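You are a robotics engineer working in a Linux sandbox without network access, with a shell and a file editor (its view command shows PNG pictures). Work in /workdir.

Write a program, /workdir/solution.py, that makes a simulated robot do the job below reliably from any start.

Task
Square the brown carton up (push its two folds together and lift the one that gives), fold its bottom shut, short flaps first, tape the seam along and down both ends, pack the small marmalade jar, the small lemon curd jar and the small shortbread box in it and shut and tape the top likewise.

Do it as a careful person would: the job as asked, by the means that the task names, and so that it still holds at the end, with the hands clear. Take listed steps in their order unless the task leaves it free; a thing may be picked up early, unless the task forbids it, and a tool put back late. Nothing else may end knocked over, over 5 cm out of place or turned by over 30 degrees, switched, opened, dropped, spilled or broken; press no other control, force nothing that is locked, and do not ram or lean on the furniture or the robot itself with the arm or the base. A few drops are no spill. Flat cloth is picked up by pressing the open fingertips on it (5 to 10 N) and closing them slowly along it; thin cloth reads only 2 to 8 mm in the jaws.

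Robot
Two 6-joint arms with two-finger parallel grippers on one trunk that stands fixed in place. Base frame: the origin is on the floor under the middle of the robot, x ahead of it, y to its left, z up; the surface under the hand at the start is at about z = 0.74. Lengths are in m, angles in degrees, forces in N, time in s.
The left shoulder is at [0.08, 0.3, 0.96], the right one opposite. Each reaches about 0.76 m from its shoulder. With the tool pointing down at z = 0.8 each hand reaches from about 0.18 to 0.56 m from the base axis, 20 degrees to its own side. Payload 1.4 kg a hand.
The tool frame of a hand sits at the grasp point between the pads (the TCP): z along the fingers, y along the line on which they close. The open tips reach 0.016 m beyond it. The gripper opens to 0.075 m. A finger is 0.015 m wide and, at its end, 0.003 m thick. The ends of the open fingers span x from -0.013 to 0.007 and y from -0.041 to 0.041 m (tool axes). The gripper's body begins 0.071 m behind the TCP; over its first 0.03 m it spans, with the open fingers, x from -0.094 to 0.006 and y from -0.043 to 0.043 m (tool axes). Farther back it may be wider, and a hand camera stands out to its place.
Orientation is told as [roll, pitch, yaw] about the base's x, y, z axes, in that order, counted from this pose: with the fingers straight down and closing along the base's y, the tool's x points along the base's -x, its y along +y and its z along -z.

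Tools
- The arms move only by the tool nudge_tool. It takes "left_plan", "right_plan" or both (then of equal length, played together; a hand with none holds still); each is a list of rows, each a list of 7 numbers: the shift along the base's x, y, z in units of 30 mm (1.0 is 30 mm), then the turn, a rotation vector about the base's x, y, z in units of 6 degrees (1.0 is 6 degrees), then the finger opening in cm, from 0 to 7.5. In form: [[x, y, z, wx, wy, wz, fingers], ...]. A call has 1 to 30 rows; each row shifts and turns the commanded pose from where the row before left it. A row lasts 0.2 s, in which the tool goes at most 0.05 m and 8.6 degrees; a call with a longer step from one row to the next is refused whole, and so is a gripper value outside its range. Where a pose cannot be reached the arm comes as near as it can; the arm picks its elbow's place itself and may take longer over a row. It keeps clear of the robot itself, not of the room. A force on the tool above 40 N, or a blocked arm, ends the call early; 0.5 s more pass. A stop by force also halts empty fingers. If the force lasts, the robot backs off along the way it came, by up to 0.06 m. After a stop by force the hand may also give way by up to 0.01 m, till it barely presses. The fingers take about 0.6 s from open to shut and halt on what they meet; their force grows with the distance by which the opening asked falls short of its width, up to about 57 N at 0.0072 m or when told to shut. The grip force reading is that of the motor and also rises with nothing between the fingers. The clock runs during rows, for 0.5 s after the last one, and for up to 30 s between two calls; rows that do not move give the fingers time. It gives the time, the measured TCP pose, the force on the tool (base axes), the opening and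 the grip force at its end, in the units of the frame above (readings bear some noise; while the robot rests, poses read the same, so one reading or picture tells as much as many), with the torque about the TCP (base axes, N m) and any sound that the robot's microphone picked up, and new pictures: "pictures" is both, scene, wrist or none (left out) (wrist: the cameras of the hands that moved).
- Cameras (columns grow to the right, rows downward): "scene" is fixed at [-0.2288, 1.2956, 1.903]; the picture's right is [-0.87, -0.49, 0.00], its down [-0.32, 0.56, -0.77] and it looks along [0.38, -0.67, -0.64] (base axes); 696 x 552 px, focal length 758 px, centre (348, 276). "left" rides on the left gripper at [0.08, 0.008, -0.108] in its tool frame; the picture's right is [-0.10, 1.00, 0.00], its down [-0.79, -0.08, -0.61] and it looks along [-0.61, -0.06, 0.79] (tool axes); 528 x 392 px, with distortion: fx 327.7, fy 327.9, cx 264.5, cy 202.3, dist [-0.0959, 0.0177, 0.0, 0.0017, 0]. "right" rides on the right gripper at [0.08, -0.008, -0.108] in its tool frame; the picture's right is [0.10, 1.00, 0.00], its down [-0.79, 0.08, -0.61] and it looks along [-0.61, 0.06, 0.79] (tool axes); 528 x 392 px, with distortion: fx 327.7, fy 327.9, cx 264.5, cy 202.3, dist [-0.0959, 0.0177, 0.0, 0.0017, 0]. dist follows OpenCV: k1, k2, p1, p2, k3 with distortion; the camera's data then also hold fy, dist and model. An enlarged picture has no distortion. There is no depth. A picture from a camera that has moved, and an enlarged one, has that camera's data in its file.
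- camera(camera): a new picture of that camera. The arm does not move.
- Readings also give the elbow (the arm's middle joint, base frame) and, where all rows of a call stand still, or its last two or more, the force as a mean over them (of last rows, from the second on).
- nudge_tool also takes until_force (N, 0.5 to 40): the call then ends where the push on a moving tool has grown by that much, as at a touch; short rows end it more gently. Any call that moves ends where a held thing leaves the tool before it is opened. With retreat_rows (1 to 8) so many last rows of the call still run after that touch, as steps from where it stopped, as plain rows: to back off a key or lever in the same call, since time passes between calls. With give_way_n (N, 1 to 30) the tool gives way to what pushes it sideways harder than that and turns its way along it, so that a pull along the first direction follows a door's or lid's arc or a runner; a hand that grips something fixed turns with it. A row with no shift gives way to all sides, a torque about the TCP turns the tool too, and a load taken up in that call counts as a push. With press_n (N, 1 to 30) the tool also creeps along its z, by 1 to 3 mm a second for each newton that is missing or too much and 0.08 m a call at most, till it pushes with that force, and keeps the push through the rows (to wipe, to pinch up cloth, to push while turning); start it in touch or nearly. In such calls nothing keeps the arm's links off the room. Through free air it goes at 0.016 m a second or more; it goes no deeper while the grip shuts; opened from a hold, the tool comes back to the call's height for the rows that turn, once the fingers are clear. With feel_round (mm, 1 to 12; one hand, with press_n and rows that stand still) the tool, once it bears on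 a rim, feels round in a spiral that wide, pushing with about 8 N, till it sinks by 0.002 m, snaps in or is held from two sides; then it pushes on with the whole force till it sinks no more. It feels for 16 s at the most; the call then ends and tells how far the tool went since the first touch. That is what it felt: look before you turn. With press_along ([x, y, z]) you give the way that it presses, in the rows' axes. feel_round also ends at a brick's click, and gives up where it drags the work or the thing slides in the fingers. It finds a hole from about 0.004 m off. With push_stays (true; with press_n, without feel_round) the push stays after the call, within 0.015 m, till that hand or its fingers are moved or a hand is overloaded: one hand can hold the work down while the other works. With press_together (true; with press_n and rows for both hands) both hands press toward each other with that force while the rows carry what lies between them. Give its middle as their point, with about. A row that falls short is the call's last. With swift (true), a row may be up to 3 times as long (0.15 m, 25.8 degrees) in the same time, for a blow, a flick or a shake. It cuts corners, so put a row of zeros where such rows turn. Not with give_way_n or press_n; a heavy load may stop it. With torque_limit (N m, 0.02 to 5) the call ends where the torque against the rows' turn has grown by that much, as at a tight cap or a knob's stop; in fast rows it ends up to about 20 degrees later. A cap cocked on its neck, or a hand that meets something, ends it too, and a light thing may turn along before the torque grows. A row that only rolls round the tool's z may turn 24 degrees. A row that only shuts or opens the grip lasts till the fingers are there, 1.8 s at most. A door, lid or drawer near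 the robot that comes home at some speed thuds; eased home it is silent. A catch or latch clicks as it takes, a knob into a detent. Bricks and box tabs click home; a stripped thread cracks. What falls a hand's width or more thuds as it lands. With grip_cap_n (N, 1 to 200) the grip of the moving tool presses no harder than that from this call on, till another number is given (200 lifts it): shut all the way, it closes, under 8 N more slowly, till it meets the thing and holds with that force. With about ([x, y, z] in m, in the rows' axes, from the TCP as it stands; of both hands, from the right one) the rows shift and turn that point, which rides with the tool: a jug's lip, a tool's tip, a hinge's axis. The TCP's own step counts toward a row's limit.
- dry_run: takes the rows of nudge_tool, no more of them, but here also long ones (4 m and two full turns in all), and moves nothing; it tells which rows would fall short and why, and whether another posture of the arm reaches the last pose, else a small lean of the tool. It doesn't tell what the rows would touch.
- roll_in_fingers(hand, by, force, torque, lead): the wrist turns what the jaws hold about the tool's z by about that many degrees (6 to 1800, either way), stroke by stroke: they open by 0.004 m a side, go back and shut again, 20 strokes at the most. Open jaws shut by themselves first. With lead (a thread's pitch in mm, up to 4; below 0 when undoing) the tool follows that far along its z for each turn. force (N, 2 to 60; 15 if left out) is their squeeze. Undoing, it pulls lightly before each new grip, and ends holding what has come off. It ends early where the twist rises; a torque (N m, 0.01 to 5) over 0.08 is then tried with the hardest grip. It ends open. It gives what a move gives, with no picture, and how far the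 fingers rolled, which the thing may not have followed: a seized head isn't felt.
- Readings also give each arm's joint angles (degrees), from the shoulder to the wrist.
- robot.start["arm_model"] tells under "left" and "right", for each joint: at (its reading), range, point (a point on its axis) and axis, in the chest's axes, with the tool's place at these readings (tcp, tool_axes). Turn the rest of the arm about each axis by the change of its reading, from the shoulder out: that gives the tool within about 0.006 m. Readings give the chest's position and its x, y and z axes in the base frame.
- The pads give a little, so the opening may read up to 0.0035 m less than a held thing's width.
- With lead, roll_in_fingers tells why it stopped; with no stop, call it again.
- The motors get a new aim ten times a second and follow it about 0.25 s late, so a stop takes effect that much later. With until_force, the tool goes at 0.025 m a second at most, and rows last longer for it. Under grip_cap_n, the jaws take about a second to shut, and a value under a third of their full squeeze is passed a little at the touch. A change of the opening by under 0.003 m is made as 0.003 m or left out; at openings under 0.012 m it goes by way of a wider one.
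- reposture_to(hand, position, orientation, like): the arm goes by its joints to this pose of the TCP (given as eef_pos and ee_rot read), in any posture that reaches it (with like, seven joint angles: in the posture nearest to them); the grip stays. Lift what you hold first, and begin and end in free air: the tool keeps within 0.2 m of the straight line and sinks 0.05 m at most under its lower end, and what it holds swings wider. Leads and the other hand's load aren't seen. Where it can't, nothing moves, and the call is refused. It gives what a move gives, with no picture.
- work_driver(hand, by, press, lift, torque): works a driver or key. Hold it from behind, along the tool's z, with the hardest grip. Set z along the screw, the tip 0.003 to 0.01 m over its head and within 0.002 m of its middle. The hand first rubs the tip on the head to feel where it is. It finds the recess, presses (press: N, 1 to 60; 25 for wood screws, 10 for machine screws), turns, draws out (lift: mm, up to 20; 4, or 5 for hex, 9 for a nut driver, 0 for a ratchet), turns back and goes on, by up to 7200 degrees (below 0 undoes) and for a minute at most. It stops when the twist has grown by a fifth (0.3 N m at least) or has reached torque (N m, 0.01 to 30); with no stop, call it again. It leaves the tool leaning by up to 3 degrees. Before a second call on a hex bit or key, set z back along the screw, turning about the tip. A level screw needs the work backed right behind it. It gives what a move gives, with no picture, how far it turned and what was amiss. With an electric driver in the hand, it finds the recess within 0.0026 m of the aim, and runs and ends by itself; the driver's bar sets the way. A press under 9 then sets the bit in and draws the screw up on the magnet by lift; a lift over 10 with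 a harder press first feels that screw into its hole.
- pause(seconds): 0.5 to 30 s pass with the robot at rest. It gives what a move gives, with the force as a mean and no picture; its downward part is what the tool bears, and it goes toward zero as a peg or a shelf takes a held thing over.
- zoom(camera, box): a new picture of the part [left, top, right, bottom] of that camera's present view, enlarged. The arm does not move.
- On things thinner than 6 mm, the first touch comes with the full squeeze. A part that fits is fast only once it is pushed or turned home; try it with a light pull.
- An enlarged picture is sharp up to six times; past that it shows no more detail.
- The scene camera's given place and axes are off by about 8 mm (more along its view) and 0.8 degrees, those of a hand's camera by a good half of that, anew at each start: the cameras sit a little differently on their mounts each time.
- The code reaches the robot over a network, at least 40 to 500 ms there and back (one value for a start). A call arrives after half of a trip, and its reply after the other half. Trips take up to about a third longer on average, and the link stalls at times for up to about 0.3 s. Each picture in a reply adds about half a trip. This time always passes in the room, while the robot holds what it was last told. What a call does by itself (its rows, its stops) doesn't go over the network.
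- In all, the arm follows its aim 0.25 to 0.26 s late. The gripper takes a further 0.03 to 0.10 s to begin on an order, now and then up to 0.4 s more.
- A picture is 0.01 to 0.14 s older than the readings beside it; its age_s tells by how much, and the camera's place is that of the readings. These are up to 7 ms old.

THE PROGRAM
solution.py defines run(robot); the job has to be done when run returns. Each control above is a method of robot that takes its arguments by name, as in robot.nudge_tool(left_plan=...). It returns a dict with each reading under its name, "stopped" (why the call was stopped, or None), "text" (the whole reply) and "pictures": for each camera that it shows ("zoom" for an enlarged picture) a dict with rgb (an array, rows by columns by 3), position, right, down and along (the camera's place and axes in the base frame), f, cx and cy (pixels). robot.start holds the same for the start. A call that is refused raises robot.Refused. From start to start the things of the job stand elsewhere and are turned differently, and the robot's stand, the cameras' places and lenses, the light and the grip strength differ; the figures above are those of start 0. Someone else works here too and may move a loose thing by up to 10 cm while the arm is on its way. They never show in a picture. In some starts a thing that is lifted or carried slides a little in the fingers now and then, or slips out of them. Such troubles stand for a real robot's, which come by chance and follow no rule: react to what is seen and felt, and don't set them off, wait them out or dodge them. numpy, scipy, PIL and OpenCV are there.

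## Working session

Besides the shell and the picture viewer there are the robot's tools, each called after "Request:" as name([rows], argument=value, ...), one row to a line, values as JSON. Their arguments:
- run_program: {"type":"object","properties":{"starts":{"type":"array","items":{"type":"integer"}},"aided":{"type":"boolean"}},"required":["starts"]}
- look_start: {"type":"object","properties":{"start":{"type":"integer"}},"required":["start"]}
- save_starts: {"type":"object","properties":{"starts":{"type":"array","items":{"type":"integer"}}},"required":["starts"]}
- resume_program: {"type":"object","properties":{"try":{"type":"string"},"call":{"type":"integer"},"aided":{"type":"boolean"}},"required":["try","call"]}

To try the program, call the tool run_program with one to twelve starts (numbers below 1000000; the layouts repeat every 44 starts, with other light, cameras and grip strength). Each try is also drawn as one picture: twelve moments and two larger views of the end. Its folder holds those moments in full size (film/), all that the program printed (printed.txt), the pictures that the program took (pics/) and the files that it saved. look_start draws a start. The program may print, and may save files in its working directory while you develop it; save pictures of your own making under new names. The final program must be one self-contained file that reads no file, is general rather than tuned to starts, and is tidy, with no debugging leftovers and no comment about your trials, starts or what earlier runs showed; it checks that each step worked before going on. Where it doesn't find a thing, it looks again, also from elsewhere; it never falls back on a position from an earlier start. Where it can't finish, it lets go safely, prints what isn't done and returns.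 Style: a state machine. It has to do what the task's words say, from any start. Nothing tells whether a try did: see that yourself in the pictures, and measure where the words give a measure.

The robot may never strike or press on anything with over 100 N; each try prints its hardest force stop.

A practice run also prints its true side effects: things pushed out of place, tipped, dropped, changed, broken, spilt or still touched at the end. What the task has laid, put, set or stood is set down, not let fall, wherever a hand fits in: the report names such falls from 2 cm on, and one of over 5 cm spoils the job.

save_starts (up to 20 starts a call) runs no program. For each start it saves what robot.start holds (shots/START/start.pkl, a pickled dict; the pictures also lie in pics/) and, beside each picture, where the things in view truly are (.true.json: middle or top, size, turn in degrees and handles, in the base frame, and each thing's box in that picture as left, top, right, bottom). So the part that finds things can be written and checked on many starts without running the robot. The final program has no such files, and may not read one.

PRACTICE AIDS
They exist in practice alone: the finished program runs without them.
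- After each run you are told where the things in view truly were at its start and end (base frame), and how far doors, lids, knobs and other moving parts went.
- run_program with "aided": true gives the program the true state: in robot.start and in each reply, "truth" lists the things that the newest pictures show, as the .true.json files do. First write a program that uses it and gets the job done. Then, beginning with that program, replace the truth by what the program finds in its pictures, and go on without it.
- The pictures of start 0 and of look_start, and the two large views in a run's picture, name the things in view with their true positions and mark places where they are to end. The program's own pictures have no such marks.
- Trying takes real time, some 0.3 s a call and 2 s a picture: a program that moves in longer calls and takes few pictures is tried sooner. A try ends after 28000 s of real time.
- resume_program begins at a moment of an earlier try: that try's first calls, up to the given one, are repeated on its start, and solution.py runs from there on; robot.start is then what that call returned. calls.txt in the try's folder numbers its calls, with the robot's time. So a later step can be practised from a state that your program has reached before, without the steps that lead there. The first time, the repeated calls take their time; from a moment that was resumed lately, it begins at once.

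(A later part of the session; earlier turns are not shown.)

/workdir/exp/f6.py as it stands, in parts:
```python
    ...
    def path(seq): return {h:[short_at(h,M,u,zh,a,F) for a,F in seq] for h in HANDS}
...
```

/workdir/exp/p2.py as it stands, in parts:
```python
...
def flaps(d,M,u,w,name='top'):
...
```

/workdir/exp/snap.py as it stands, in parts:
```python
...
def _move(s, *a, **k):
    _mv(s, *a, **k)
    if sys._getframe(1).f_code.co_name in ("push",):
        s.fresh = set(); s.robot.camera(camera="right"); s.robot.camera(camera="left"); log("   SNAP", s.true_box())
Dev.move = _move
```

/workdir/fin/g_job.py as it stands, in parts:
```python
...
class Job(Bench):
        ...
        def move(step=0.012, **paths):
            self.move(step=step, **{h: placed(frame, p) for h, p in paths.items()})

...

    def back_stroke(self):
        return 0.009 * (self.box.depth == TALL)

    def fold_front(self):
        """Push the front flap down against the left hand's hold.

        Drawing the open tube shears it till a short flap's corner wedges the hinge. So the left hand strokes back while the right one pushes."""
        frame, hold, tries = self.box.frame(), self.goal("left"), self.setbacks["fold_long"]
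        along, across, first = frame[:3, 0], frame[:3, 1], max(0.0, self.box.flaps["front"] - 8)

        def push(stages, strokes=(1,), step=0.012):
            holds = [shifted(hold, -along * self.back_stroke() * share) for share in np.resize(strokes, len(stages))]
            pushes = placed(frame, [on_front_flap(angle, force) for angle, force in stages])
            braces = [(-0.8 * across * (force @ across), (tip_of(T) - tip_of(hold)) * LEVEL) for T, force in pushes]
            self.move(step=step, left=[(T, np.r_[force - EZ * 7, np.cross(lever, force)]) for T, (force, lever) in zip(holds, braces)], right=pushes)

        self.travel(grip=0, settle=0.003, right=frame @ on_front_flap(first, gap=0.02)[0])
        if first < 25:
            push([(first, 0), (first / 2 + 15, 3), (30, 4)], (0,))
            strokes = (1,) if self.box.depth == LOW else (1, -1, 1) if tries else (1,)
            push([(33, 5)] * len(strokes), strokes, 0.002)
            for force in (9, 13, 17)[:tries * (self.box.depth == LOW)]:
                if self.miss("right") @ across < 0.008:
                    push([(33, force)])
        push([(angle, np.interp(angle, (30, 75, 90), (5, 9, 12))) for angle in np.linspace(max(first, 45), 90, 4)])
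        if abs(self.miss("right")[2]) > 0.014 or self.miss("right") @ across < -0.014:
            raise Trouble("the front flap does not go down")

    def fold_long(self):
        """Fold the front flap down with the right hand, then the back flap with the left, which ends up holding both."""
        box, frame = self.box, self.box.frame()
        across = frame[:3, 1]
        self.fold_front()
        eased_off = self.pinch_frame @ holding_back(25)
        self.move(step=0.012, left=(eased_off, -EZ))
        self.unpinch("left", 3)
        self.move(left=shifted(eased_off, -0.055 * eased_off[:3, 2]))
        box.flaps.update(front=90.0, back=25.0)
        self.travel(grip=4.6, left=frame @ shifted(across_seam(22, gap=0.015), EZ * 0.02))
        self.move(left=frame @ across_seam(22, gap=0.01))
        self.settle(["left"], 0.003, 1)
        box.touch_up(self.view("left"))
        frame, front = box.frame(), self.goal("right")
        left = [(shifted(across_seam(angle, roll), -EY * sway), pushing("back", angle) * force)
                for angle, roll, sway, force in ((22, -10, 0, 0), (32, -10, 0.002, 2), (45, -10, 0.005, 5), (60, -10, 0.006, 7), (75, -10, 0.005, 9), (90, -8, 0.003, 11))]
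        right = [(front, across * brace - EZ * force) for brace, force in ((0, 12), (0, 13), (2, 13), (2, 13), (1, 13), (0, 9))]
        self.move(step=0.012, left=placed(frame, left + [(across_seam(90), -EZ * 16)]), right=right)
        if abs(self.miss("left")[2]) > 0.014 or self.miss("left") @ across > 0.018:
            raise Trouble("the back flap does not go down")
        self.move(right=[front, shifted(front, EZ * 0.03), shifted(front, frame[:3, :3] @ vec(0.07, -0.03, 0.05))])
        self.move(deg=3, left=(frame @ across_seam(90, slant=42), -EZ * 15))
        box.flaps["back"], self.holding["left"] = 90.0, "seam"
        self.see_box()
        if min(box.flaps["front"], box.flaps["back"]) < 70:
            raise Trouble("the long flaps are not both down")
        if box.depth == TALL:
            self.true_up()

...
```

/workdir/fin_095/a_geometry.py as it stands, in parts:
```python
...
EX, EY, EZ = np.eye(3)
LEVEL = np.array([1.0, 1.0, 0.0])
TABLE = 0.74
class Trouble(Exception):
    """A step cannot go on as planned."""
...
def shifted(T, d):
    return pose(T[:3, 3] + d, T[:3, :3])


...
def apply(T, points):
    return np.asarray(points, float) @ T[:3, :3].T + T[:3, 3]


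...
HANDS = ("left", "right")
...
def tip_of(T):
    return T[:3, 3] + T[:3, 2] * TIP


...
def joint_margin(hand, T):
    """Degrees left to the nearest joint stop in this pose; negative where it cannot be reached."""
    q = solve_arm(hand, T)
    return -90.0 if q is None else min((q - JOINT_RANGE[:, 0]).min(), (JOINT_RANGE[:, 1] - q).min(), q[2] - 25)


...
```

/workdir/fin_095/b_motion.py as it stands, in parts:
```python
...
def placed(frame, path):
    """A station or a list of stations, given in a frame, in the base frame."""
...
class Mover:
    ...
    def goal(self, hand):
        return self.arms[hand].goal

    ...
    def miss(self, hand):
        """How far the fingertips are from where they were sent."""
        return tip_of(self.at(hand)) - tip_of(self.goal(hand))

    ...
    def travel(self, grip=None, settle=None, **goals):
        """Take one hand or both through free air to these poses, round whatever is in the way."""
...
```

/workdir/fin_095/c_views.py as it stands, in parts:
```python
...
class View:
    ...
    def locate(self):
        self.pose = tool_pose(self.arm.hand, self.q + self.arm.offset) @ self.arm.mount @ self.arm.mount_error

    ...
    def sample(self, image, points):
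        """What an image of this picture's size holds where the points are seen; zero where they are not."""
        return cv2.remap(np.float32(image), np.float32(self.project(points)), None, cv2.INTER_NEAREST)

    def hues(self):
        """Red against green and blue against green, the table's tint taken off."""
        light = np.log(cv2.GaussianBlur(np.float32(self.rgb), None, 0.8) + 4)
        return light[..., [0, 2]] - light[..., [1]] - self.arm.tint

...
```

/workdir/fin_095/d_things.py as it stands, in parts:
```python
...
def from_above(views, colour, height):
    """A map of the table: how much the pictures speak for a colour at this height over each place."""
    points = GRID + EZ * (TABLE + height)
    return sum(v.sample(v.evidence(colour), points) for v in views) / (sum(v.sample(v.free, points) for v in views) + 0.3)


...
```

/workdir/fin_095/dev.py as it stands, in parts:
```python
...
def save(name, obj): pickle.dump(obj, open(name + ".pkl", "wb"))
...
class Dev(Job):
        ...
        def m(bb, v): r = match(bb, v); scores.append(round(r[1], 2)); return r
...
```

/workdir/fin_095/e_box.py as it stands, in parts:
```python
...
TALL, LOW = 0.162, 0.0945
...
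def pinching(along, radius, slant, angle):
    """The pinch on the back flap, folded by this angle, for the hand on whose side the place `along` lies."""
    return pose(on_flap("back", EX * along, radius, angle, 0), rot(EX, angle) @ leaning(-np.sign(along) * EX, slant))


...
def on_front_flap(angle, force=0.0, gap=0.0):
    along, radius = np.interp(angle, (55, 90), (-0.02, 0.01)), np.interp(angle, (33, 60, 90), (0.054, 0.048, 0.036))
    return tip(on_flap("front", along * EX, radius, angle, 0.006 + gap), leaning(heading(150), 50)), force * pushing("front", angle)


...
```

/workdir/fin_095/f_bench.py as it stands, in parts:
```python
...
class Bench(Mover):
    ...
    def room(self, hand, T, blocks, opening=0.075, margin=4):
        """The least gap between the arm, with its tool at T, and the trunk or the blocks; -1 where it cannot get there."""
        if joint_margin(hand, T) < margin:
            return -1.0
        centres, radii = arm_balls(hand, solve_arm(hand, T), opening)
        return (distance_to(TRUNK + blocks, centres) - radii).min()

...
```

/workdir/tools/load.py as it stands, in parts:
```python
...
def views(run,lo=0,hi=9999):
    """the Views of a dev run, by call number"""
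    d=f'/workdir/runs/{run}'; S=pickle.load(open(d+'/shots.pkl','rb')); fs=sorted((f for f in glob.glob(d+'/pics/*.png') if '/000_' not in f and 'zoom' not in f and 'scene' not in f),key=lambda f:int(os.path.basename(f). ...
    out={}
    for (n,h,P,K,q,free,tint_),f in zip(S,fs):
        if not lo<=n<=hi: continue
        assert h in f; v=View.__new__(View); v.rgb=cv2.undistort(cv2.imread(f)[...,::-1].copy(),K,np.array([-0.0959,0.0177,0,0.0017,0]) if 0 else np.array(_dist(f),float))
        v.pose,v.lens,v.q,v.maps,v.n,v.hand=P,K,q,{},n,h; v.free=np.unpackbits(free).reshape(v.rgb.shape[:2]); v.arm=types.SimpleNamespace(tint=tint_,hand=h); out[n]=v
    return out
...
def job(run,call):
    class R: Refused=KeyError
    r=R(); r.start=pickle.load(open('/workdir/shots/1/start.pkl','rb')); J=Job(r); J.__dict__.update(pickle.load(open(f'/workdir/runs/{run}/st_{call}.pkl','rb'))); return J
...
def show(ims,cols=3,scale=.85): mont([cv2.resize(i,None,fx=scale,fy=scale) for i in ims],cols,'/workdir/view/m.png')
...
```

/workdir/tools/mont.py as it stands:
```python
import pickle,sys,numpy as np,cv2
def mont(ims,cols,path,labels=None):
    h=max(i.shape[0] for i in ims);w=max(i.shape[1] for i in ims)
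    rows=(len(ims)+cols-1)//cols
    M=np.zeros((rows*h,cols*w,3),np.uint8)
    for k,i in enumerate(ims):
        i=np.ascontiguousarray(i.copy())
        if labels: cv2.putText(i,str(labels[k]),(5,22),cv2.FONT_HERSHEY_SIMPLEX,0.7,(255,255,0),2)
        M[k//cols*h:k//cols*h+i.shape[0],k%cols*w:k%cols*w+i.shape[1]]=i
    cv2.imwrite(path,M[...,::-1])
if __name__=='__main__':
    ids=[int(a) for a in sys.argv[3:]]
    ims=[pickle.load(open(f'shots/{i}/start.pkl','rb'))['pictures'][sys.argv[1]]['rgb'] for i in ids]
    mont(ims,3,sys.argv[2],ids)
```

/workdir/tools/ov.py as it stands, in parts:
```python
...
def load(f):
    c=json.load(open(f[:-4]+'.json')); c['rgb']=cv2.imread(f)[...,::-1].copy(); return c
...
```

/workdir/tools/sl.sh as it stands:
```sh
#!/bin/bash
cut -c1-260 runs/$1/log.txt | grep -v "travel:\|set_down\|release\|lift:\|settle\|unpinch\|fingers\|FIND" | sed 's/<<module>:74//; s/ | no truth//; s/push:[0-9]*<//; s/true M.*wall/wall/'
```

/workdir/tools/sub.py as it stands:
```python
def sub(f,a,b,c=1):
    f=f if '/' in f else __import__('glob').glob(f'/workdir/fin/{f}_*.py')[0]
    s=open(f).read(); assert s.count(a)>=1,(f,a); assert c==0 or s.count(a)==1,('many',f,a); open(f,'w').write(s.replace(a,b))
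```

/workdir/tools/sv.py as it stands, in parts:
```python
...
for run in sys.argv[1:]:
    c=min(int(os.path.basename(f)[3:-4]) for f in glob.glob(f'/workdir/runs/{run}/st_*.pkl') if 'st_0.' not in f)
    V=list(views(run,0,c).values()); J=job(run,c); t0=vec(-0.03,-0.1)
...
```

Request:
resume_program(try="089_start63", call=129, aided=true)

```text
start 63: the program ran to its end; ended at 254 s after 29 calls; force stops 0; side effects: none; picture: runs/096_start63/film.png
truly, at the start (base frame, m): brown carton middle [0.388, 0.148, 0.742], turned -102.0 degrees; small marmalade jar middle [0.229, 0.238, 0.771], turned 144.0 degrees; brown carton inside top [0.349, 0.156, 0.813], turned -102.0 degrees; small lemon curd jar middle [0.42, 0.381, 0.771], turned 175.0 degrees; small shortbread box middle [0.263, -0.132, 0.76], turned 28.0 degrees; brown carton back bottom flap middle [0.28, 0.028, 0.751], turned to 0.0 degrees (shut 90.0, open 0.0); brown carton back wall middle [0.359, 0.011, 0.751], turned to 178.0 degrees (shut 90.0, open 0.0); brown carton left bottom flap middle [0.318, 0.194, 0.748], turned to 0.0 degrees (shut 90.0, open 0.0); brown carton back top flap middle [0.439, -0.005, 0.751], turned to 0.0 degrees (shut 90.0, open 0.0); brown carton front bottom flap middle [0.308, 0.165, 0.742], turned to 0.0 degrees (shut 90.0, open 0.0); brown carton left wall middle [0.394, 0.178, 0.748], turned to 2.0 degrees (shut 90.0, open 0.0); brown carton front top flap middle [0.467, 0.132, 0.742], turned to 0.0 degrees (shut 90.0, open 0.0); brown carton left top flap middle [0.47, 0.162, 0.748], turned to 0.0 degrees (shut 90.0, open 0.0); red tape gun middle [0.437, -0.366, 0.769], turned 9.0 degrees; carton leaflet middle [0.705, -0.037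, 0.873], turned -91.0 degrees
truly, at the end (base frame, m): brown carton middle [0.311, -0.074, 0.856], turned -65.0 degrees; small marmalade jar middle [0.254, 0.361, 0.771], turned 144.0 degrees; brown carton inside top [0.376, -0.043, 0.896], turned -65.0 degrees; small lemon curd jar middle [0.42, 0.381, 0.771], turned 175.0 degrees; small shortbread box middle [0.26, -0.489, 0.76], turned -60.0 degrees; red tape gun middle [0.367, -0.412, 0.769], turned 71.0 degrees; brown carton right wall middle [0.419, -0.134, 0.856], turned to 91.2 degrees (shut 90.0, open 0.0); brown carton right bottom flap middle [0.403, -0.103, 0.904], turned to 80.0 degrees (shut 90.0, open 0.0); brown carton front bottom flap middle [0.316, -0.072, 0.937], turned to 7.7 degrees (shut 90.0, open 0.0); brown carton right top flap middle [0.419, -0.134, 0.779], turned to 0.2 degrees (shut 90.0, open 0.0); brown carton left wall middle [0.333, 0.05, 0.856], turned to 91.2 degrees (shut 90.0, open 0.0); brown carton front top flap middle [0.312, -0.073, 0.775], turned to 0.5 degrees (shut 90.0, open 0.0); brown carton left bottom flap middle [0.349, 0.018, 0.898], turned to 89.8 degrees (shut 90.0, open 0.0); brown carton left top flap middle [0.333, 0.05, 0.779], turned to 0.0 degrees (shut 90.0, open 0.0); brown carton back bottom flap middle [0.427, -0.016, 0.935], turned to 24.2 degrees (shut 90.0, open 0.0); brown carton back wall middle [0.44, -0.01, 0.856], turned to 88.8 degrees (shut 90.0, open 0.0)
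truly, parts that move: brown carton back bottom flap turns from 90 (shut) to 0 (open) degrees: 0 at the start, -5.1 to 45.6 on the way, 24.2 at the end; brown carton back wall turns from 90 (shut) to 0 (open) degrees: 178 at the start, 88.1 to 178 on the way, 88.8 at the end; brown carton left bottom flap turns from 90 (shut) to 0 (open) degrees: 0 at the start, 0 to 103.7 on the way, 89.8 at the end; brown carton back top flap turns from 90 (shut) to 0 (open) degrees: 0 at the start, -1.4 to 3.5 on the way, 0.8 at the end; brown carton front bottom flap turns from 90 (shut) to 0 (open) degrees: 0 at the start, -1.4 to 18.3 on the way, 7.7 at the end; brown carton left wall turns from 90 (shut) to 0 (open) degrees: 2 at the start, 2 to 91.9 on the way, 91.2 at the end; brown carton front top flap turns from 90 (shut) to 0 (open) degrees: 0 at the start, -2 to 2.8 on the way, 0.5 at the end; brown carton left top flap turns from 90 (shut) to 0 (open) degrees: 0 at the start, 0 to 0 on the way, 0 at the end
fold_long: the front flap does not go down
stopped in take_stock
```

```bash
cd /workdir && tools/sl.sh 096_start63 | cut -c1-170; cut -c1-200 runs/095_start113/log.txt | grep -v "travel:\|settle" | sed 's/<<module>:74//; s/ | no truth//' | sed -n '/ roll_over$/,/ pack$/p'
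```

```text
== c129 t206 real1 fold_right
   c131 t210 _move:2125<fold_right:1701 L[-2, -1, -5] a1 f[4, 1, 2] w50 
   c133 t213 _move:2125<fold_right:1706 L[2, -1, -6] a1 f[4, 3, 7] w2 
  BOX c134 exp[353, 1][-86, 4, 99, 0, 3, 0] est[351, 12][-87, 1, 90, 3, 3, 0]  sc[0.98] 2s | wall 87.2 {'l': 92.7, 'r': 0.0, 'f': -1.3, 'b': -0.6}
   c138 t221 _move:2125<fold_right:1713 R[1, -4, -4] a2 f[-3, -2, 2] w0 
   c139 t224 _move:2125<fold_right:1714 L[1, 1, -4] a1 f[1, 1, 9] w2 
   c140 t226 _move:2125<fold_right:1715 R[2, 2, 1] a0 f[3, 4, 3] w0 
   c141 t228 _move:2125<fold_right:1719 L[-4, -1, -5] a1 f[-4, 6, 9] w3 
  BOX c143 exp[385, -50][-70, 1, 90, 88, 3, 40] est[375, -48][-73, 0, 90, 93, 4, 42]  sc[0.97] 8s | wall 89.0 {'l': 90.4, 'r': 87.1, 'f': -1.3, 'b': 43.7}
== c143 t230 real64 fold_long
   c145 t235 _move:2125<push:1738 L[-2, -1, -6] a1 f[-1, 4, 7] w2 R[-1, 0, 0] a0 f[-12, -4, 0] w0 
   SNAP wall 88.7 {'l': 90.4, 'r': 87.3, 'f': 16.8, 'b': 44.0}
   c148 t237 _move:2125<push:1738 L[-3, -3, -6] a1 f[6, -4, 2] w3 R[-3, 3, 1] a1 f[-12, -4, 2] w0 
   SNAP wall 91.4 {'l': 90.4, 'r': 84.8, 'f': 18.3, 'b': 44.9}
   c151 t240 _move:2125<push:1738 L[2, 3, -6] a1 f[5, -4, 1] w2 R[-32, -15, -35] a9 f[-2, 1, 7] w0 
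   SNAP wall 91.5 {'l': 90.3, 'r': 84.7, 'f': 16.0, 'b': 45.5}
!! TROUBLE fold_long the front flap does not go down ['fold_long:1756', 'fold_front:1750']
   c157 t250 _move:2125<put_by:2005 L[1, -4, 3] a1 f[4, -4, -2] w30 
== c158 t254 real128 take_stock
== end 128
== c300 t554 real1044 roll_over
   c304 t563 roll_over:1899 L[3, -2, 5] a1 f[-5, 14, 0] w60 R[-8, 1, -5] a2 f[-4, -14, 1] w60 
   c306 t569 roll_over:1900 L[13, 0, 19] a5 f[-7, 8, 1] w60 R[-6, 8, 11] a4 f[-12, -9, 6] w61 
   c306 t569 roll_over:1900 L[13, 0, 19] a5 f[-7, 8, 1] w60 R[-6, 8, 11] a4 f[-12, -9, 6] w61 
   c308 t572 roll_over:1901 L[3, 0, 0] a2 f[0, -2, -5] w60 R[0, 3, -14] a1 f[1, 1, -4] w60 
   c308 t572 roll_over:1901 L[3, 0, 0] a2 f[0, -2, -5] w60 R[0, 3, -14] a1 f[1, 1, -4] w60 
  BOX c315 exp[398, 1][267, 0, 0, 0, 0, 0] est[614, -29][263, 2, 0, 0, 34, 10] lying sc[0.77, 0.89, 0.84] 25s
== c315 t580 real1109 stand_up
   c319 t594 stand_up:1594 R[-2, 0, -3] a1 f[-9, -4, 3] w60 
   c320 t595 fingers:580<pinch:1614 R[-3, -2, -14] a3 f[-7, -4, 2] w2 
   c321 t600 stand_up:1601 R[11, -1, 1] a3 f[-4, -6, -3] w2 
   c322 t604 stand_up:1602 R[-5, 8, 27] a2 f[-14, -3, 8] w2 
   c324 t605 stand_up:1607 R[-5, 8, 25] a3 f[-7, 0, 24] w2 
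   c325 t606 unpinch:1620<stand_up:1608 R[-5, 9, 26] a3 f[-7, -1, 19] w2 
   c326 t608 fingers:580<unpinch:1621 R[-4, -11, -37] a4 f[1, 1, 1] w60 
  BOX c333 exp[370, 0][-85, 2, 0, 0, 34, 10] est[506, 27][-85, 2, 5, 3, 77, 8]  sc[0.92, 0.94, 0.93] 23s
== c333 t617 real1190 bring_back
   c337 t628 hold_back_flap:1640<bring_back:1646 R[-9, 1, -15] a2 f[-16, -6, -2] w60 
   c338 t630 fingers:580<pinch:1614 R[-4, 2, -10] a1 f[-13, -5, 1] w2 
   c339 t633 hold_back_flap:1643<bring_back:1646 R[1, 1, -13] a0 f[13, 2, 1] w2 
   c340 t634 unpinch:1620<bring_back:1647 R[0, 2, -12] a1 f[10, 2, -2] w2 
   c341 t636 fingers:580<unpinch:1621 R[0, 2, -12] a1 f[0, 0, 0] w60 
  BOX c344 exp[370, 0][-85, 2, 5, 3, 77, 0] est[363, 10][-86, 1, 3, 2, 77, 4]  sc[0.92] 8s
== c344 t640 real1236 pack
```

```bash
cd /workdir && grep -h "SNAP\|BOX" runs/096_start63/log.txt | cut -c1-220; grep -h "BOX c142" runs/093_start63/log.txt | cut -c1-220; grep -h "SNAP\|push\|BOX" runs/091_start63/log.txt runs/092_start63/log.txt runs/090_start63/log.txt | cut -c1-200 | sed 's/exp.*est/est/' | head -40; python3 - <<'E'
exec(open('/workdir/tools/load.py').read())
J=job('096_start63',143); F=J.pinch_frame
for sl in (74,66,60):
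  print(sl,[(a,round(joint_margin('left',F@pinching(-0.085,0.05,sl,a))),round(J.room('left',F@pinching(-0.085,0.05,sl,a),[],0,0)*1000)) for a in (44,50,55,60,65)])
from PIL import Image
fs=sorted(glob.glob('runs/096_start63/pics/*.png'))[-7:]; print(fs)
W=Image.new('RGB',(1400,690))
for i,f in enumerate(fs[-6:]): W.paste(Image.open(f).resize((466,345)),((i//2)*466,(i%2)*345))
W.save('view/m.png')
E
```

```text
  BOX c134 exp[353, 1][-86, 4, 99, 0, 3, 0] est[351, 12][-87, 1, 90, 3, 3, 0]  sc[0.98] 2s | true M[356, 8, 856] yaw -86.0 tilt 90 wall 87.2 {'l': 92.7, 'r': 0.0, 'f': -1.3, 'b': -0.6}
  BOX c143 exp[385, -50][-70, 1, 90, 88, 3, 40] est[375, -48][-73, 0, 90, 93, 4, 42]  sc[0.97] 8s | true M[380, -50, 856] yaw -71.0 tilt 90 wall 89.0 {'l': 90.4, 'r': 87.1, 'f': -1.3, 'b': 43.7}
   SNAP true M[386, -49, 857] yaw -70.0 tilt 90 wall 88.7 {'l': 90.4, 'r': 87.3, 'f': 16.8, 'b': 44.0}
   SNAP true M[384, -45, 858] yaw -71.0 tilt 90 wall 91.4 {'l': 90.4, 'r': 84.8, 'f': 18.3, 'b': 44.9}
   SNAP true M[390, -38, 856] yaw -69.0 tilt 90 wall 91.5 {'l': 90.3, 'r': 84.7, 'f': 16.0, 'b': 45.5}
  BOX c142 exp[385, -50][-70, 1, 90, 88, 3, 40] est[382, -35][-66, 1, 90, 96, 6, 48]  sc[0.98] 7s | true M[378, -44, 856] yaw -71.0 tilt 90 wall 91.5 {'l': 90.3, 'r': 84.5, 'f': -1.4, 'b': 43.7}
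  BOX c136 est[352, 13][-88, 1, 90, 2, 3, 0]  sc[0.98] 2s | true M[356, 8, 856] yaw -86.0 tilt 90 wall 87.3 {'l': 90.4, 'r': 0.0, 'f': -1.4, 'b': 1.2}
  BOX c143 est[384, -28][-60, -1, 90, 94, 3, 50]  sc[0.95] 6s | true M[383, -41, 860] yaw -72.0 tilt 86 wall 87.2 {'l': 90.3, 'r': 88.6, 'f': -0.7, 'b': 48.1}
   c145 t235 push:1715<fold_front:1719 L[5, 8, 1] a4 f[7, 6, 15] w3 R[-2, -5, -7] a1 f[-15, -6, 2] w0 
   c146 t236 push:1715<fold_front:1722 L[5, 7, 1] a4 f[9, 8, 18] w3 R[-2, -5, -7] a1 f[-16, -10, 4] w0 
   c147 t237 push:1715<fold_front:1722 L[5, 6, 1] a4 f[11, 9, 16] w3 R[-1, -5, -9] a1 f[-17, -10, 5] w0 
   c148 t238 push:1715<fold_front:1722 L[4, 5, 1] a4 f[12, 9, 16] w3 R[-1, -5, -9] a1 f[-19, -11, 7] w0 
   c149 t240 push:1715<fold_front:1723 L[14, 20, -2] a7 f[4, 2, 12] w2 R[-22, 16, 5] a5 f[-10, 6, 17] w0 
  BOX c167 est[397, 15][-49, 0, 90, 99, 2, 22]  sc[0.92, 0.93, 0.92] 15s | true M[401, 18, 856] yaw -50.0 tilt 90 wall 91.5 {'l': 90.5, 'r': 79.4, 'f': -0.7, 'b'
  BOX c174 est[372, 14][-89, 0, 90, 108, 14, 0]  sc[0.98] 4s | true M[380, 7, 860] yaw -85.0 tilt 91 wall 89.3 {'l': 90.4, 'r': 64.8, 'f': -0.7, 'b': 5.3}
  BOX c183 est[384, -39][-72, -1, 90, 42, 6, 52]  sc[0.98] 6s | true M[390, -42, 857] yaw -70.0 tilt 89 wall 88.8 {'l': 90.3, 'r': 87.9, 'f': -0.8, 'b': 53.7}
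  BOX c136 est[352, 13][-88, 1, 90, 3, 3, 0]  sc[0.97] 2s | true M[356, 8, 856] yaw -87.0 tilt 90 wall 87.4 {'l': 90.4, 'r': 0.0, 'f': -1.4, 'b': 1.1}
  BOX c143 est[378, -41][-70, 2, 90, 44, 0, 49]  sc[0.97] 7s | true M[382, -40, 859] yaw -73.0 tilt 87 wall 87.2 {'l': 90.3, 'r': 88.6, 'f': 0.9, 'b': 49.4}
  BOX c154 est[413, 179][256, 2, 90, 45, 40, 56] lying sc[0.92, 0.87, 0.96] 15s | true M[482, 174, 814] yaw -13.0 tilt 180 wall 92.6 {'l': 90.0, 'r': 73.6, 'f': -0
  BOX c167 est[420, 172][259, -3, 90, 52, 27, 53] lying sc[0.91] 3s | true M[486, 172, 814] yaw -12.0 tilt 180 wall 92.6 {'l': 90.0, 'r': 73.6, 'f': -0.2, 'b': 1
  BOX c180 est[427, 169][261, -3, 90, 55, 26, 49] lying sc[0.91] 3s | true M[494, 170, 814] yaw -10.0 tilt 180 wall 92.6 {'l': 90.0, 'r': 73.6, 'f': -0.2, 'b': 1
  BOX c193 est[435, 166][263, -4, 90, 62, 28, 48] lying sc[0.91] 3s | true M[502, 168, 814] yaw -8.0 tilt 180 wall 92.6 {'l': 90.0, 'r': 73.6, 'f': -0.2, 'b': 19
  BOX c207 est[445, 166][264, -4, 90, 60, 28, 48] lying sc[0.91] 4s | true M[512, 168, 814] yaw -6.0 tilt 180 wall 92.6 {'l': 90.0, 'r': 73.6, 'f': -0.2, 'b': 19
74 [(44, 22, 58), (50, 20, 48), (55, 18, 41), (60, 14, 35), (65, 8, 31)]
66 [(44, 25, 78), (50, 22, 66), (55, 20, 58), (60, 18, 50), (65, 16, 44)]
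60 [(44, 28, 95), (50, 25, 82), (55, 22, 73), (60, 20, 64), (65, 18, 56)]
['runs/096_start63/pics/174_right.png', 'runs/096_start63/pics/177_right.png', 'runs/096_start63/pics/178_left.png', 'runs/096_start63/pics/180_right.png', 'runs/096_start63/pics/181_left.png', 'runs/096_start63/pics/183_right.png', 'runs/096_start63/pics/184_left.png']grep: runs/090_start63/log.txt: No such file or directory
```

View /workdir/view/m.png

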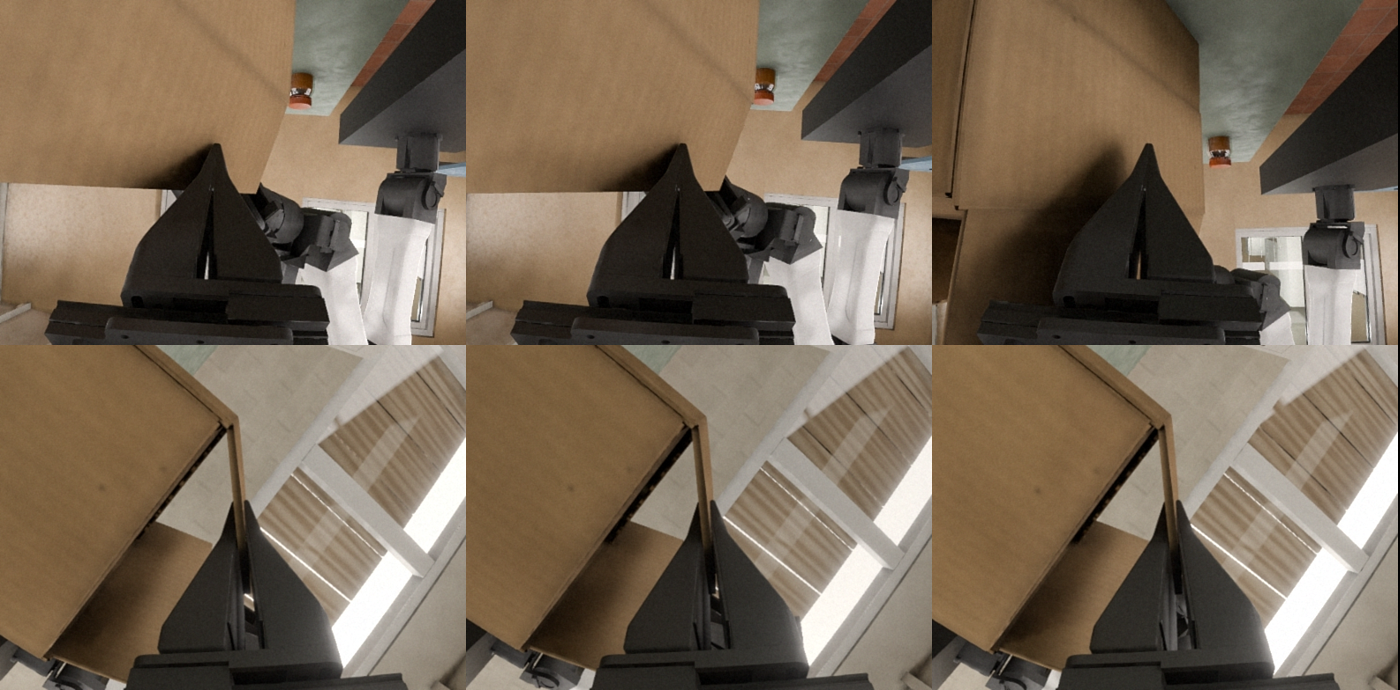

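```bash
cd /workdir && python3 - <<'E'
s=open('fin/g_job.py').read()
a=s.index("    def back_stroke(self):"); b=s.index("    def fold_long(self):")
s=s[:a]+'''    def back_stroke(self):
        return (0.006, 0.003, 0.009)[self.setbacks["fold_long"] % 3] * (self.box.depth == TALL)

    def fold_front(self):
        """Push the front flap down against the left hand's hold, reaching deeper until it has come half way.

        Drawing the open tube shears it till a short flap's corner wedges the hinge, so the left hand strokes back during the push."""
        frame, hold = self.box.frame(), self.goal("left")
        along, across, first = frame[:3, 0], frame[:3, 1], max(0.0, self.box.flaps["front"] - 8)
        felt = self.pinch_frame[:3, 3] + self.miss("left") - frame[:3, 3]
        further = np.clip(felt @ across, 0, 0.01)

        def push(stages, deeper, stroke=1.0, step=0.012):
            T = shifted(hold, -along * self.back_stroke() * stroke)
            pushes = placed(shifted(frame, across * (further + deeper)), [on_front_flap(angle, force) for angle, force in stages])
            braces = [(-0.8 * across * (force @ across + 150 * deeper), (tip_of(U) - tip_of(T)) * LEVEL) for U, force in pushes]
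            self.move(step=step, left=[(T, np.r_[force - EZ * 7, np.cross(lever, force)]) for force, lever in braces], right=pushes)

        self.travel(grip=0, settle=0.003, right=frame @ on_front_flap(min(first, 25), gap=0.02)[0])
        push([(min(first, 25), 0)], 0, 0)
        for deeper in (0.005, 0.013, 0.021, 0.029):
            push([(20, 3), (33, 5)], deeper, 0)
            push([(35, 6)], deeper, step=0.002)
            push([(45, 6.5)], deeper)
            if self.miss("right") @ across + deeper > -0.002:
                break
        push([(60, 8), (75, 9), (90, 12)], min(deeper, 0.01))
        if abs(self.miss("right")[2]) > 0.014 or self.miss("right") @ across < -0.02:
            raise Trouble("the front flap does not go down")

'''+s[b:]
open('fin/g_job.py','w').write(s)
E
./mk.sh "$(cat exp/snap.py | sed 's/s.robot.camera(camera="left"); //')
RESUME=('095_start92',127); UNTIL=lambda s,n: n=='take_gun' or s.before"
cat > /tmp/col.py <<'E'
exec(open('/workdir/tools/load.py').read())
import re
out={}
for d in sorted(glob.glob('/workdir/runs/0[789]*_start*')):
    run=os.path.basename(d)
    if not os.path.exists(d+'/st_0.pkl') or not os.path.exists(d+'/shots.pkl'): continue
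    try:
        c=min(int(os.path.basename(f)[3:-4]) for f in glob.glob(d+'/st_*.pkl') if 'st_0.' not in f)
        n=int(run.split('start')[1])
        V=list(views(run,0,c).values()); J=job(run,c)
        for v in V: v.arm=J.arms[v.hand]; v.locate()
        out[n]=(run,c)
        P=apply(J.flat.pose,np.array([[(x,y,.011) for x in np.arange(-.14,.15,.02) for y in np.arange(-.09,.1,.02)]]))
        H=[np.median(np.vstack([v.sample(v.hues(),P)[v.sample(v.free,P)>0] for v in V if v.hand==h]),0).round(2).tolist() for h in HANDS]
        print(run,'card',np.round(H,2).tolist(),'tint',np.round([a.tint for a in J.arms.values()],2).tolist(),flush=True)
    except Exception as e: print(run,'err',repr(e)[:80])
pickle.dump(out,open('/tmp/surveys.pkl','wb'))
E
nohup python3 /tmp/col.py > /tmp/col.txt 2>&1 &
```

```text
888:    It is TALL while it stands on its unfolded top flaps and LOW once its bottom is shut. Lying, it has its back wall uppermost.
1813:        """Lay a strip up the right end and along the seam while the left hand holds the carton, and cut it beyond the left end."""
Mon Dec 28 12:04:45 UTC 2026
```

Request:
resume_program(try="095_start92", call=127, aided=true)

```text
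start 92: the program ran to its end; ended at 270 s after 43 calls; force stops 0; side effects: gr carton back bottom is still touched; gr carton front bottom is still touched; picture: runs/097_start92/film.png
truly, at the start (base frame, m): brown carton middle [0.432, 0.148, 0.742], turned -120.0 degrees; small marmalade jar middle [0.59, 0.251, 0.771], turned 116.0 degrees; brown carton inside top [0.397, 0.168, 0.813], turned -120.0 degrees; small lemon curd jar middle [0.446, 0.413, 0.771], turned 69.0 degrees; small shortbread box middle [0.34, -0.199, 0.76], turned 159.0 degrees; brown carton right bottom flap middle [0.28, 0.039, 0.744], turned to -0.0 degrees (shut 90.0, open 0.0); brown carton right wall middle [0.347, 0.0, 0.744], turned to 2.0 degrees (shut 90.0, open 0.0); brown carton back wall middle [0.362, 0.027, 0.751], turned to 178.0 degrees (shut 90.0, open 0.0); brown carton back bottom flap middle [0.291, 0.067, 0.751], turned to 0.0 degrees (shut 90.0, open 0.0); brown carton right top flap middle [0.414, -0.038, 0.744], turned to -0.0 degrees (shut 90.0, open 0.0); brown carton back top flap middle [0.432, -0.014, 0.751], turned to 0.0 degrees (shut 90.0, open 0.0); brown carton left bottom flap middle [0.379, 0.213, 0.748], turned to 0.0 degrees (shut 90.0, open 0.0); brown carton front bottom flap middle [0.361, 0.189, 0.742], turned to 0.0 degrees (shut 90.0, open 0.0); brown carton left wall middle [0.447, 0.174, 0.748], turned to 2.0 degrees (shut 90.0, open 0.0); brown carton front top flap middle [0.502, 0.108, 0.742], turned to 0.0 degrees (shut 90.0, open 0.0); brown carton left top flap middle [0.514, 0.136, 0.748], turned to 0.0 degrees (shut 90.0, open 0.0)
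truly, at the end (base frame, m): brown carton middle [0.325, -0.082, 0.856], turned -70.0 degrees; small marmalade jar middle [0.59, 0.251, 0.771], turned 116.0 degrees; brown carton inside top [0.392, -0.058, 0.896], turned -70.0 degrees; small lemon curd jar middle [0.446, 0.413, 0.771], turned 69.0 degrees; small shortbread box middle [0.497, -0.459, 0.76], turned 91.0 degrees; brown carton left bottom flap middle [0.37, 0.007, 0.894], turned to 96.7 degrees (shut 90.0, open 0.0); brown carton back bottom flap middle [0.425, -0.042, 0.902], turned to 90.3 degrees (shut 90.0, open 0.0); brown carton left wall middle [0.357, 0.04, 0.856], turned to 91.6 degrees (shut 90.0, open 0.0); brown carton front bottom flap middle [0.359, -0.07, 0.902], turned to 90.3 degrees (shut 90.0, open 0.0); brown carton back wall middle [0.459, -0.03, 0.856], turned to 88.4 degrees (shut 90.0, open 0.0); brown carton right bottom flap middle [0.413, -0.119, 0.898], turned to 90.0 degrees (shut 90.0, open 0.0); brown carton left top flap middle [0.358, 0.04, 0.779], turned to 0.0 degrees (shut 90.0, open 0.0); brown carton back top flap middle [0.458, -0.03, 0.775], turned to 0.8 degrees (shut 90.0, open 0.0); brown carton front top flap middle [0.327, -0.082, 0.775], turned to 3.1 degrees (shut 90.0, open 0.0); brown carton right wall middle [0.426, -0.152, 0.856], turned to 91.6 degrees (shut 90.0, open 0.0); brown carton right top flap middle [0.426, -0.152, 0.779], turned to -0.0 degrees (shut 90.0, open 0.0)
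truly, parts that move: brown carton right bottom flap turns from 90 (shut) to 0 (open) degrees: -0 at the start, -0 to 107.3 on the way, 90 at the end; brown carton right wall turns from 90 (shut) to 0 (open) degrees: 2 at the start, 2 to 135 on the way, 91.6 at the end; brown carton back wall turns from 90 (shut) to 0 (open) degrees: 178 at the start, 45 to 178 on the way, 88.4 at the end; brown carton back bottom flap turns from 90 (shut) to 0 (open) degrees: 0 at the start, -18.2 to 90.3 on the way, 90.3 at the end; brown carton right top flap turns from 90 (shut) to 0 (open) degrees: -0 at the start, -0 to -0 on the way, -0 at the end; brown carton back top flap turns from 90 (shut) to 0 (open) degrees: 0 at the start, -2.7 to 5 on the way, 0.8 at the end; brown carton left bottom flap turns from 90 (shut) to 0 (open) degrees: 0 at the start, 0 to 169.4 on the way, 96.7 at the end; brown carton front bottom flap turns from 90 (shut) to 0 (open) degrees: 0 at the start, -1.5 to 90.4 on the way, 90.3 at the end
stopped in take_gun
```

```bash
cd /workdir && grep -v "travel:\|FIND" runs/097_start92/log.txt | sed 's/_move:2[0-9]*<//; s/exp.*est/est/' | cut -c1-190; cat /tmp/col.txt
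```

```text
== c127 t208 real349 fold_right
   c129 t213 fold_right:1701 L[-1, -1, 2] a1 f[1, 2, 4] w50 
   c130 t214 fingers:580<pinch:1614 L[3, -1, 3] a1 f[-1, 1, 5] w2 
   c131 t215 fold_right:1706 L[3, -1, 2] a1 f[1, 3, 9] w2 
  BOX c132 est[370, 17][-82, 3, 90, 0, 2, 0]  sc[0.98] 2s | true M[376, 6, 856] yaw -81.0 tilt 90 wall 87.1 {'l': 108.0, 'r': -0.0, 'f': -1.3, 'b': 1.0}
   c136 t223 fold_right:1713 R[11, -5, 3] a3 f[-3, -2, 3] w0 
   c137 t225 fold_right:1714 L[2, 2, 1] a1 f[-2, 3, 11] w2 
   c138 t227 fold_right:1715 R[1, 3, 3] a1 f[4, 3, 3] w0 
   c139 t229 fold_right:1719 L[0, -1, 0] a0 f[-4, 7, 8] w2 
  BOX c141 est[385, -54][-71, 3, 90, 93, 5, 43]  sc[0.98] 7s | true M[392, -56, 856] yaw -70.0 tilt 90 wall 87.2 {'l': 96.7, 'r': 88.5, 'f': -1.2, 'b': 44.2}
== c141 t232 real406 fold_long
   c144 t236 push:1740 L[1, -2, -1] a0 f[-5, 6, 10] w2 R[2, 3, 0] a0 f[-8, -1, -4] w0 
   SNAP true M[393, -56, 856] yaw -70.0 tilt 90 wall 87.2 {'l': 96.7, 'f': -0.2, 'b': 44.3}
   c146 t238 push:1740 L[4, -1, -1] a1 f[1, 4, 9] w2 R[-4, -1, -2] a1 f[-14, -5, 1] w0 
   SNAP true M[401, -55, 857] yaw -68.0 tilt 90 wall 87.2 {'l': 96.7, 'f': 22.2, 'b': 44.9}
   c148 t239 push:1740 L[2, -1, -1] a1 f[9, -5, 4] w3 R[-5, 0, -1] a2 f[-14, -6, 1] w0 
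   SNAP true M[400, -52, 858] yaw -68.0 tilt 90 wall 89.2 {'l': 96.7, 'f': 23.9, 'b': 45.7}
   c150 t240 push:1740 L[2, -1, -1] a1 f[7, -5, 1] w3 R[-6, 1, 2] a2 f[-12, -6, 4] w0 
   SNAP true M[400, -52, 858] yaw -68.0 tilt 90 wall 89.2 {'l': 96.7, 'f': 33.9, 'b': 45.8}
   c152 t242 push:1740 L[0, -2, -1] a1 f[5, -5, 5] w2 R[2, 4, 1] a1 f[0, 1, 15] w0 
   SNAP true M[394, -56, 856] yaw -70.0 tilt 90 wall 91.8 {'l': 96.7, 'r': 90.0, 'f': 90.3, 'b': 45.9}
   c154 t244 fold_long:1760 L[4, -1, 3] a2 f[-2, 2, -3] w2 
   c155 t244 unpinch:1620 L[4, -1, 3] a1 f[0, 0, -3] w2 
   c156 t246 fingers:580<unpinch:1621 L[1, -1, 0] a0 f[-3, 0, -4] w30 
   c157 t247 fold_long:1762 L[4, -3, 2] a1 f[5, -4, -2] w30 
   c159 t250 fold_long:1765 L[-1, 1, -2] a1 f[0, 3, 3] w46 
  TOUCH [ 8. -9. -0.  0.  0.  0.  0. -0.]
   c161 t254 fold_long:1772 L[-4, 0, -4] a1 f[4, 0, 16] w46 R[8, 5, 2] a3 f[1, 1, 11] w0 
   c162 t256 fold_long:1775 R[2, 0, -2] a2 f[0, 3, -6] w0 
   c163 t257 fold_long:1776 L[1, -1, -3] a1 f[-3, 3, 12] w46 
  BOX c165 est[388, -53][-70, 0, 90, 88, 90, 90]  sc[0.98] 7s | true M[392, -56, 856] yaw -70.0 tilt 90 wall 91.6 {'l': 96.7, 'r': 90.0, 'f': 90.3, 'b': 90.3}
   c167 t266 true_up:1790 L[1, -1, -3] a1 f[-3, 3, 11] w46 R[-3, 3, 3] a1 f[-5, -2, 0] w24 
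   c168 t267 true_up:1791 R[3, -2, -3] a2 f[1, 2, -4] w24 
  BOX c170 est[386, -49][-71, -1, 90, 89, 89, 89]  sc[0.98] 7s | true M[392, -56, 856] yaw -70.0 tilt 90 wall 91.6 {'l': 96.7, 'r': 90.0, 'f': 90.3, 'b': 90.3}
== c170 t270 real503 take_gun
== end 503
070_start1 err ValueError('min() iterable argument is empty')
070_start10 err ValueError('min() iterable argument is empty')
070_start6 err ValueError('min() iterable argument is empty')
070_start8 err ValueError('min() iterable argument is empty')
071_start1 card [[0.27, -0.25], [0.27, -0.24]] tint [[-0.01, -0.1], [-0.07, -0.08]]
071_start10 card [[0.26, -0.23], [0.25, -0.23]] tint [[-0.04, -0.07], [-0.04, -0.07]]
071_start6 card [[0.28, -0.26], [0.27, -0.26]] tint [[-0.04, -0.09], [-0.05, -0.1]]
071_start8 card [[0.27, -0.26], [0.26, -0.25]] tint [[-0.02, -0.11], [-0.05, -0.1]]
072_start10 card [[0.26, -0.23], [0.25, -0.23]] tint [[-0.04, -0.07], [-0.04, -0.07]]
072_start20 card [[0.29, -0.28], [0.29, -0.27]] tint [[0.02, -0.14], [0.0, -0.13]]
072_start34 card [[0.29, -0.28], [0.29, -0.27]] tint [[-0.04, -0.06], [-0.07, -0.08]]
072_start4 card [[0.23, -0.21], [0.23, -0.21]] tint [[-0.01, -0.06], [-0.02, -0.05]]
073_start1 card [[0.27, -0.25], [0.27, -0.24]] tint [[-0.01, -0.1], [-0.07, -0.09]]
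073_start10 card [[0.26, -0.23], [0.25, -0.23]] tint [[-0.04, -0.07], [-0.04, -0.07]]
073_start34 card [[0.29, -0.28], [0.29, -0.27]] tint [[-0.04, -0.06], [-0.07, -0.08]]
073_start6 card [[0.28, -0.26], [0.28, -0.26]] tint [[-0.04, -0.09], [-0.05, -0.1]]
074_start10 card [[0.26, -0.23], [0.25, -0.23]] tint [[-0.04, -0.07], [-0.04, -0.07]]
074_start20 card [[0.29, -0.28], [0.29, -0.27]] tint [[0.02, -0.14], [0.0, -0.13]]
074_start34 card [[0.29, -0.27], [0.29, -0.27]] tint [[-0.04, -0.06], [-0.07, -0.08]]
074_start4 card [[0.23, -0.21], [0.23, -0.21]] tint [[-0.01, -0.06], [-0.02, -0.05]]
077_start14 card [[0.29, -0.29], [0.29, -0.29]] tint [[-0.05, -0.08], [-0.04, -0.09]]
077_start29 card [[0.22, -0.19], [0.22, -0.2]] tint [[-0.04, -0.06], [-0.04, -0.06]]
077_start34 card [[0.29, -0.28], [0.29, -0.28]] tint [[-0.04, -0.06], [-0.07, -0.08]]
077_start36 card [[0.22, -0.23], [0.23, -0.24]] tint [[-0.02, -0.06], [-0.03, -0.04]]
083_start22 card [[0.27, -0.3], [0.28, -0.3]] tint [[0.0, -0.1], [-0.04, -0.09]]
083_start34 card [[0.29, -0.27], [0.29, -0.27]] tint [[-0.04, -0.06], [-0.07, -0.08]]
083_start36 card [[0.22, -0.23], [0.23, -0.24]] tint [[-0.02, -0.06], [-0.03, -0.04]]
083_start42 card [[0.28, -0.31], [0.28, -0.3]] tint [[-0.03, -0.1], [-0.03, -0.09]]
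089_start49 err TypeError("'NoneType' object is not subscriptable")
089_start55 card [[0.22, -0.19], [0.21, -0.19]] tint [[-0.08, -0.03], [-0.03, -0.03]]
089_start63 card [[0.28, -0.27], [0.28, -0.26]] tint [[-0.02, -0.12], [-0.02, -0.11]]
089_start75 card [[0.29, -0.28], [0.28, -0.26]] tint [[-0.09, -0.05], [-0.1, -0.05]]
094_start51 card [[0.25, -0.22], [0.23, -0.21]] tint [[-0.04, -0.06], [-0.04, -0.06]]
094_start60 card [[0.27, -0.25], [0.26, -0.25]] tint [[-0.03, -0.1], [-0.04, -0.11]]
094_start65 card [[0.29, -0.26], [0.28, -0.26]] tint [[-0.05, -0.12], [-0.05, -0.14]]
094_start69 card [[0.26, -0.23], [0.25, -0.23]] tint [[-0.07, -0.04], [-0.11, -0.04]]
095_start100 card [[0.26, -0.24], [0.25, -0.26]] tint [[-0.12, -0.08], [-0.01, -0.13]]
095_start113 card [[0.28, -0.25], [0.28, -0.25]] tint [[-0.07, -0.07], [-0.09, -0.04]]
095_start83 card [[0.24, -0.22], [0.23, -0.22]] tint [[0.03, -0.11], [-0.04, -0.08]]
095_start92 card [[0.27, -0.25], [0.27, -0.26]] tint [[-0.04, -0.08], [-0.05, -0.07]]
```

```bash
cd /workdir && python3 - <<'E'
exec(open('/workdir/tools/sub.py').read())
sub('g','(0.005, 0.013, 0.021, 0.029)','(0.008, 0.016, 0.024, 0.032)')
sub('g','min(deeper, 0.01))','min(deeper - 0.002, 0.01))')
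sub('g','+ deeper > -0.002:','+ deeper > -0.001:')
E
cat > /tmp/h.py <<'E'
exec(open('/workdir/tools/load.py').read())
ims=[]
for run in ('095_start83','094_start51','095_start100'):
    c=min(int(os.path.basename(f)[3:-4]) for f in glob.glob(f'/workdir/runs/{run}/st_*.pkl') if 'st_0.' not in f)
    V=list(views(run,0,c).values()); J=job(run,c)
    for v in V: v.arm=J.arms[v.hand]; v.locate()
    maps=[from_above(V,'table',0),from_above([v for v in V if v.hand=='left'],'table',0),from_above(V,'edge',0.0)]
    ims+=[np.repeat(np.uint8((m[::-1,::-1]+1)*127)[...,None],3,2) for m in maps]
    if run=='095_start83':
        for v in V[2:6]:
            for nm,xy in (('table',(.3,.3)),('table',(.5,.45)),('table',(.55,-.1)),('table',(.6,.1)),('leaf',(.72,.05)),('leaf',(.72,0.15))):
                P=np.array([[(xy[0]+x,xy[1]+y,TABLE) for x in (-.02,0,.02) for y in (-.02,0,.02)]])
                if v.sample(v.free,P).min()>0: print(v.hand,nm,xy,np.median(v.sample(v.hues(),P)[0],0).round(2),np.median(v.sample(v.rgb,P)[0],0))
show(ims,3,1.4)
E
python3 /tmp/h.py
```

```text
left table (0.5, 0.45) [-0.    0.04] [180. 176. 162.]
left table (0.6, 0.1) [-0.    0.01] [155. 151. 135.]
right table (0.55, -0.1) [-0.   -0.01] [150. 155. 143.]
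right leaf (0.72, 0.05) [0.04 0.05] [189. 190. 185.]
left table (0.55, -0.1) [ 0.02 -0.01] [154. 146. 129.]
left table (0.6, 0.1) [-0.    0.01] [153. 149. 133.]
left leaf (0.72, 0.05) [0.03 0.07] [197. 185. 177.]
right table (0.55, -0.1) [-0.   -0.02] [136. 140. 128.]
right table (0.6, 0.1) [-0. -0.] [139. 145. 133.]
right leaf (0.72, 0.05) [0.04 0.04] [161. 160. 154.]
right leaf (0.72, 0.15) [0.03 0.04] [174. 175. 170.]
```

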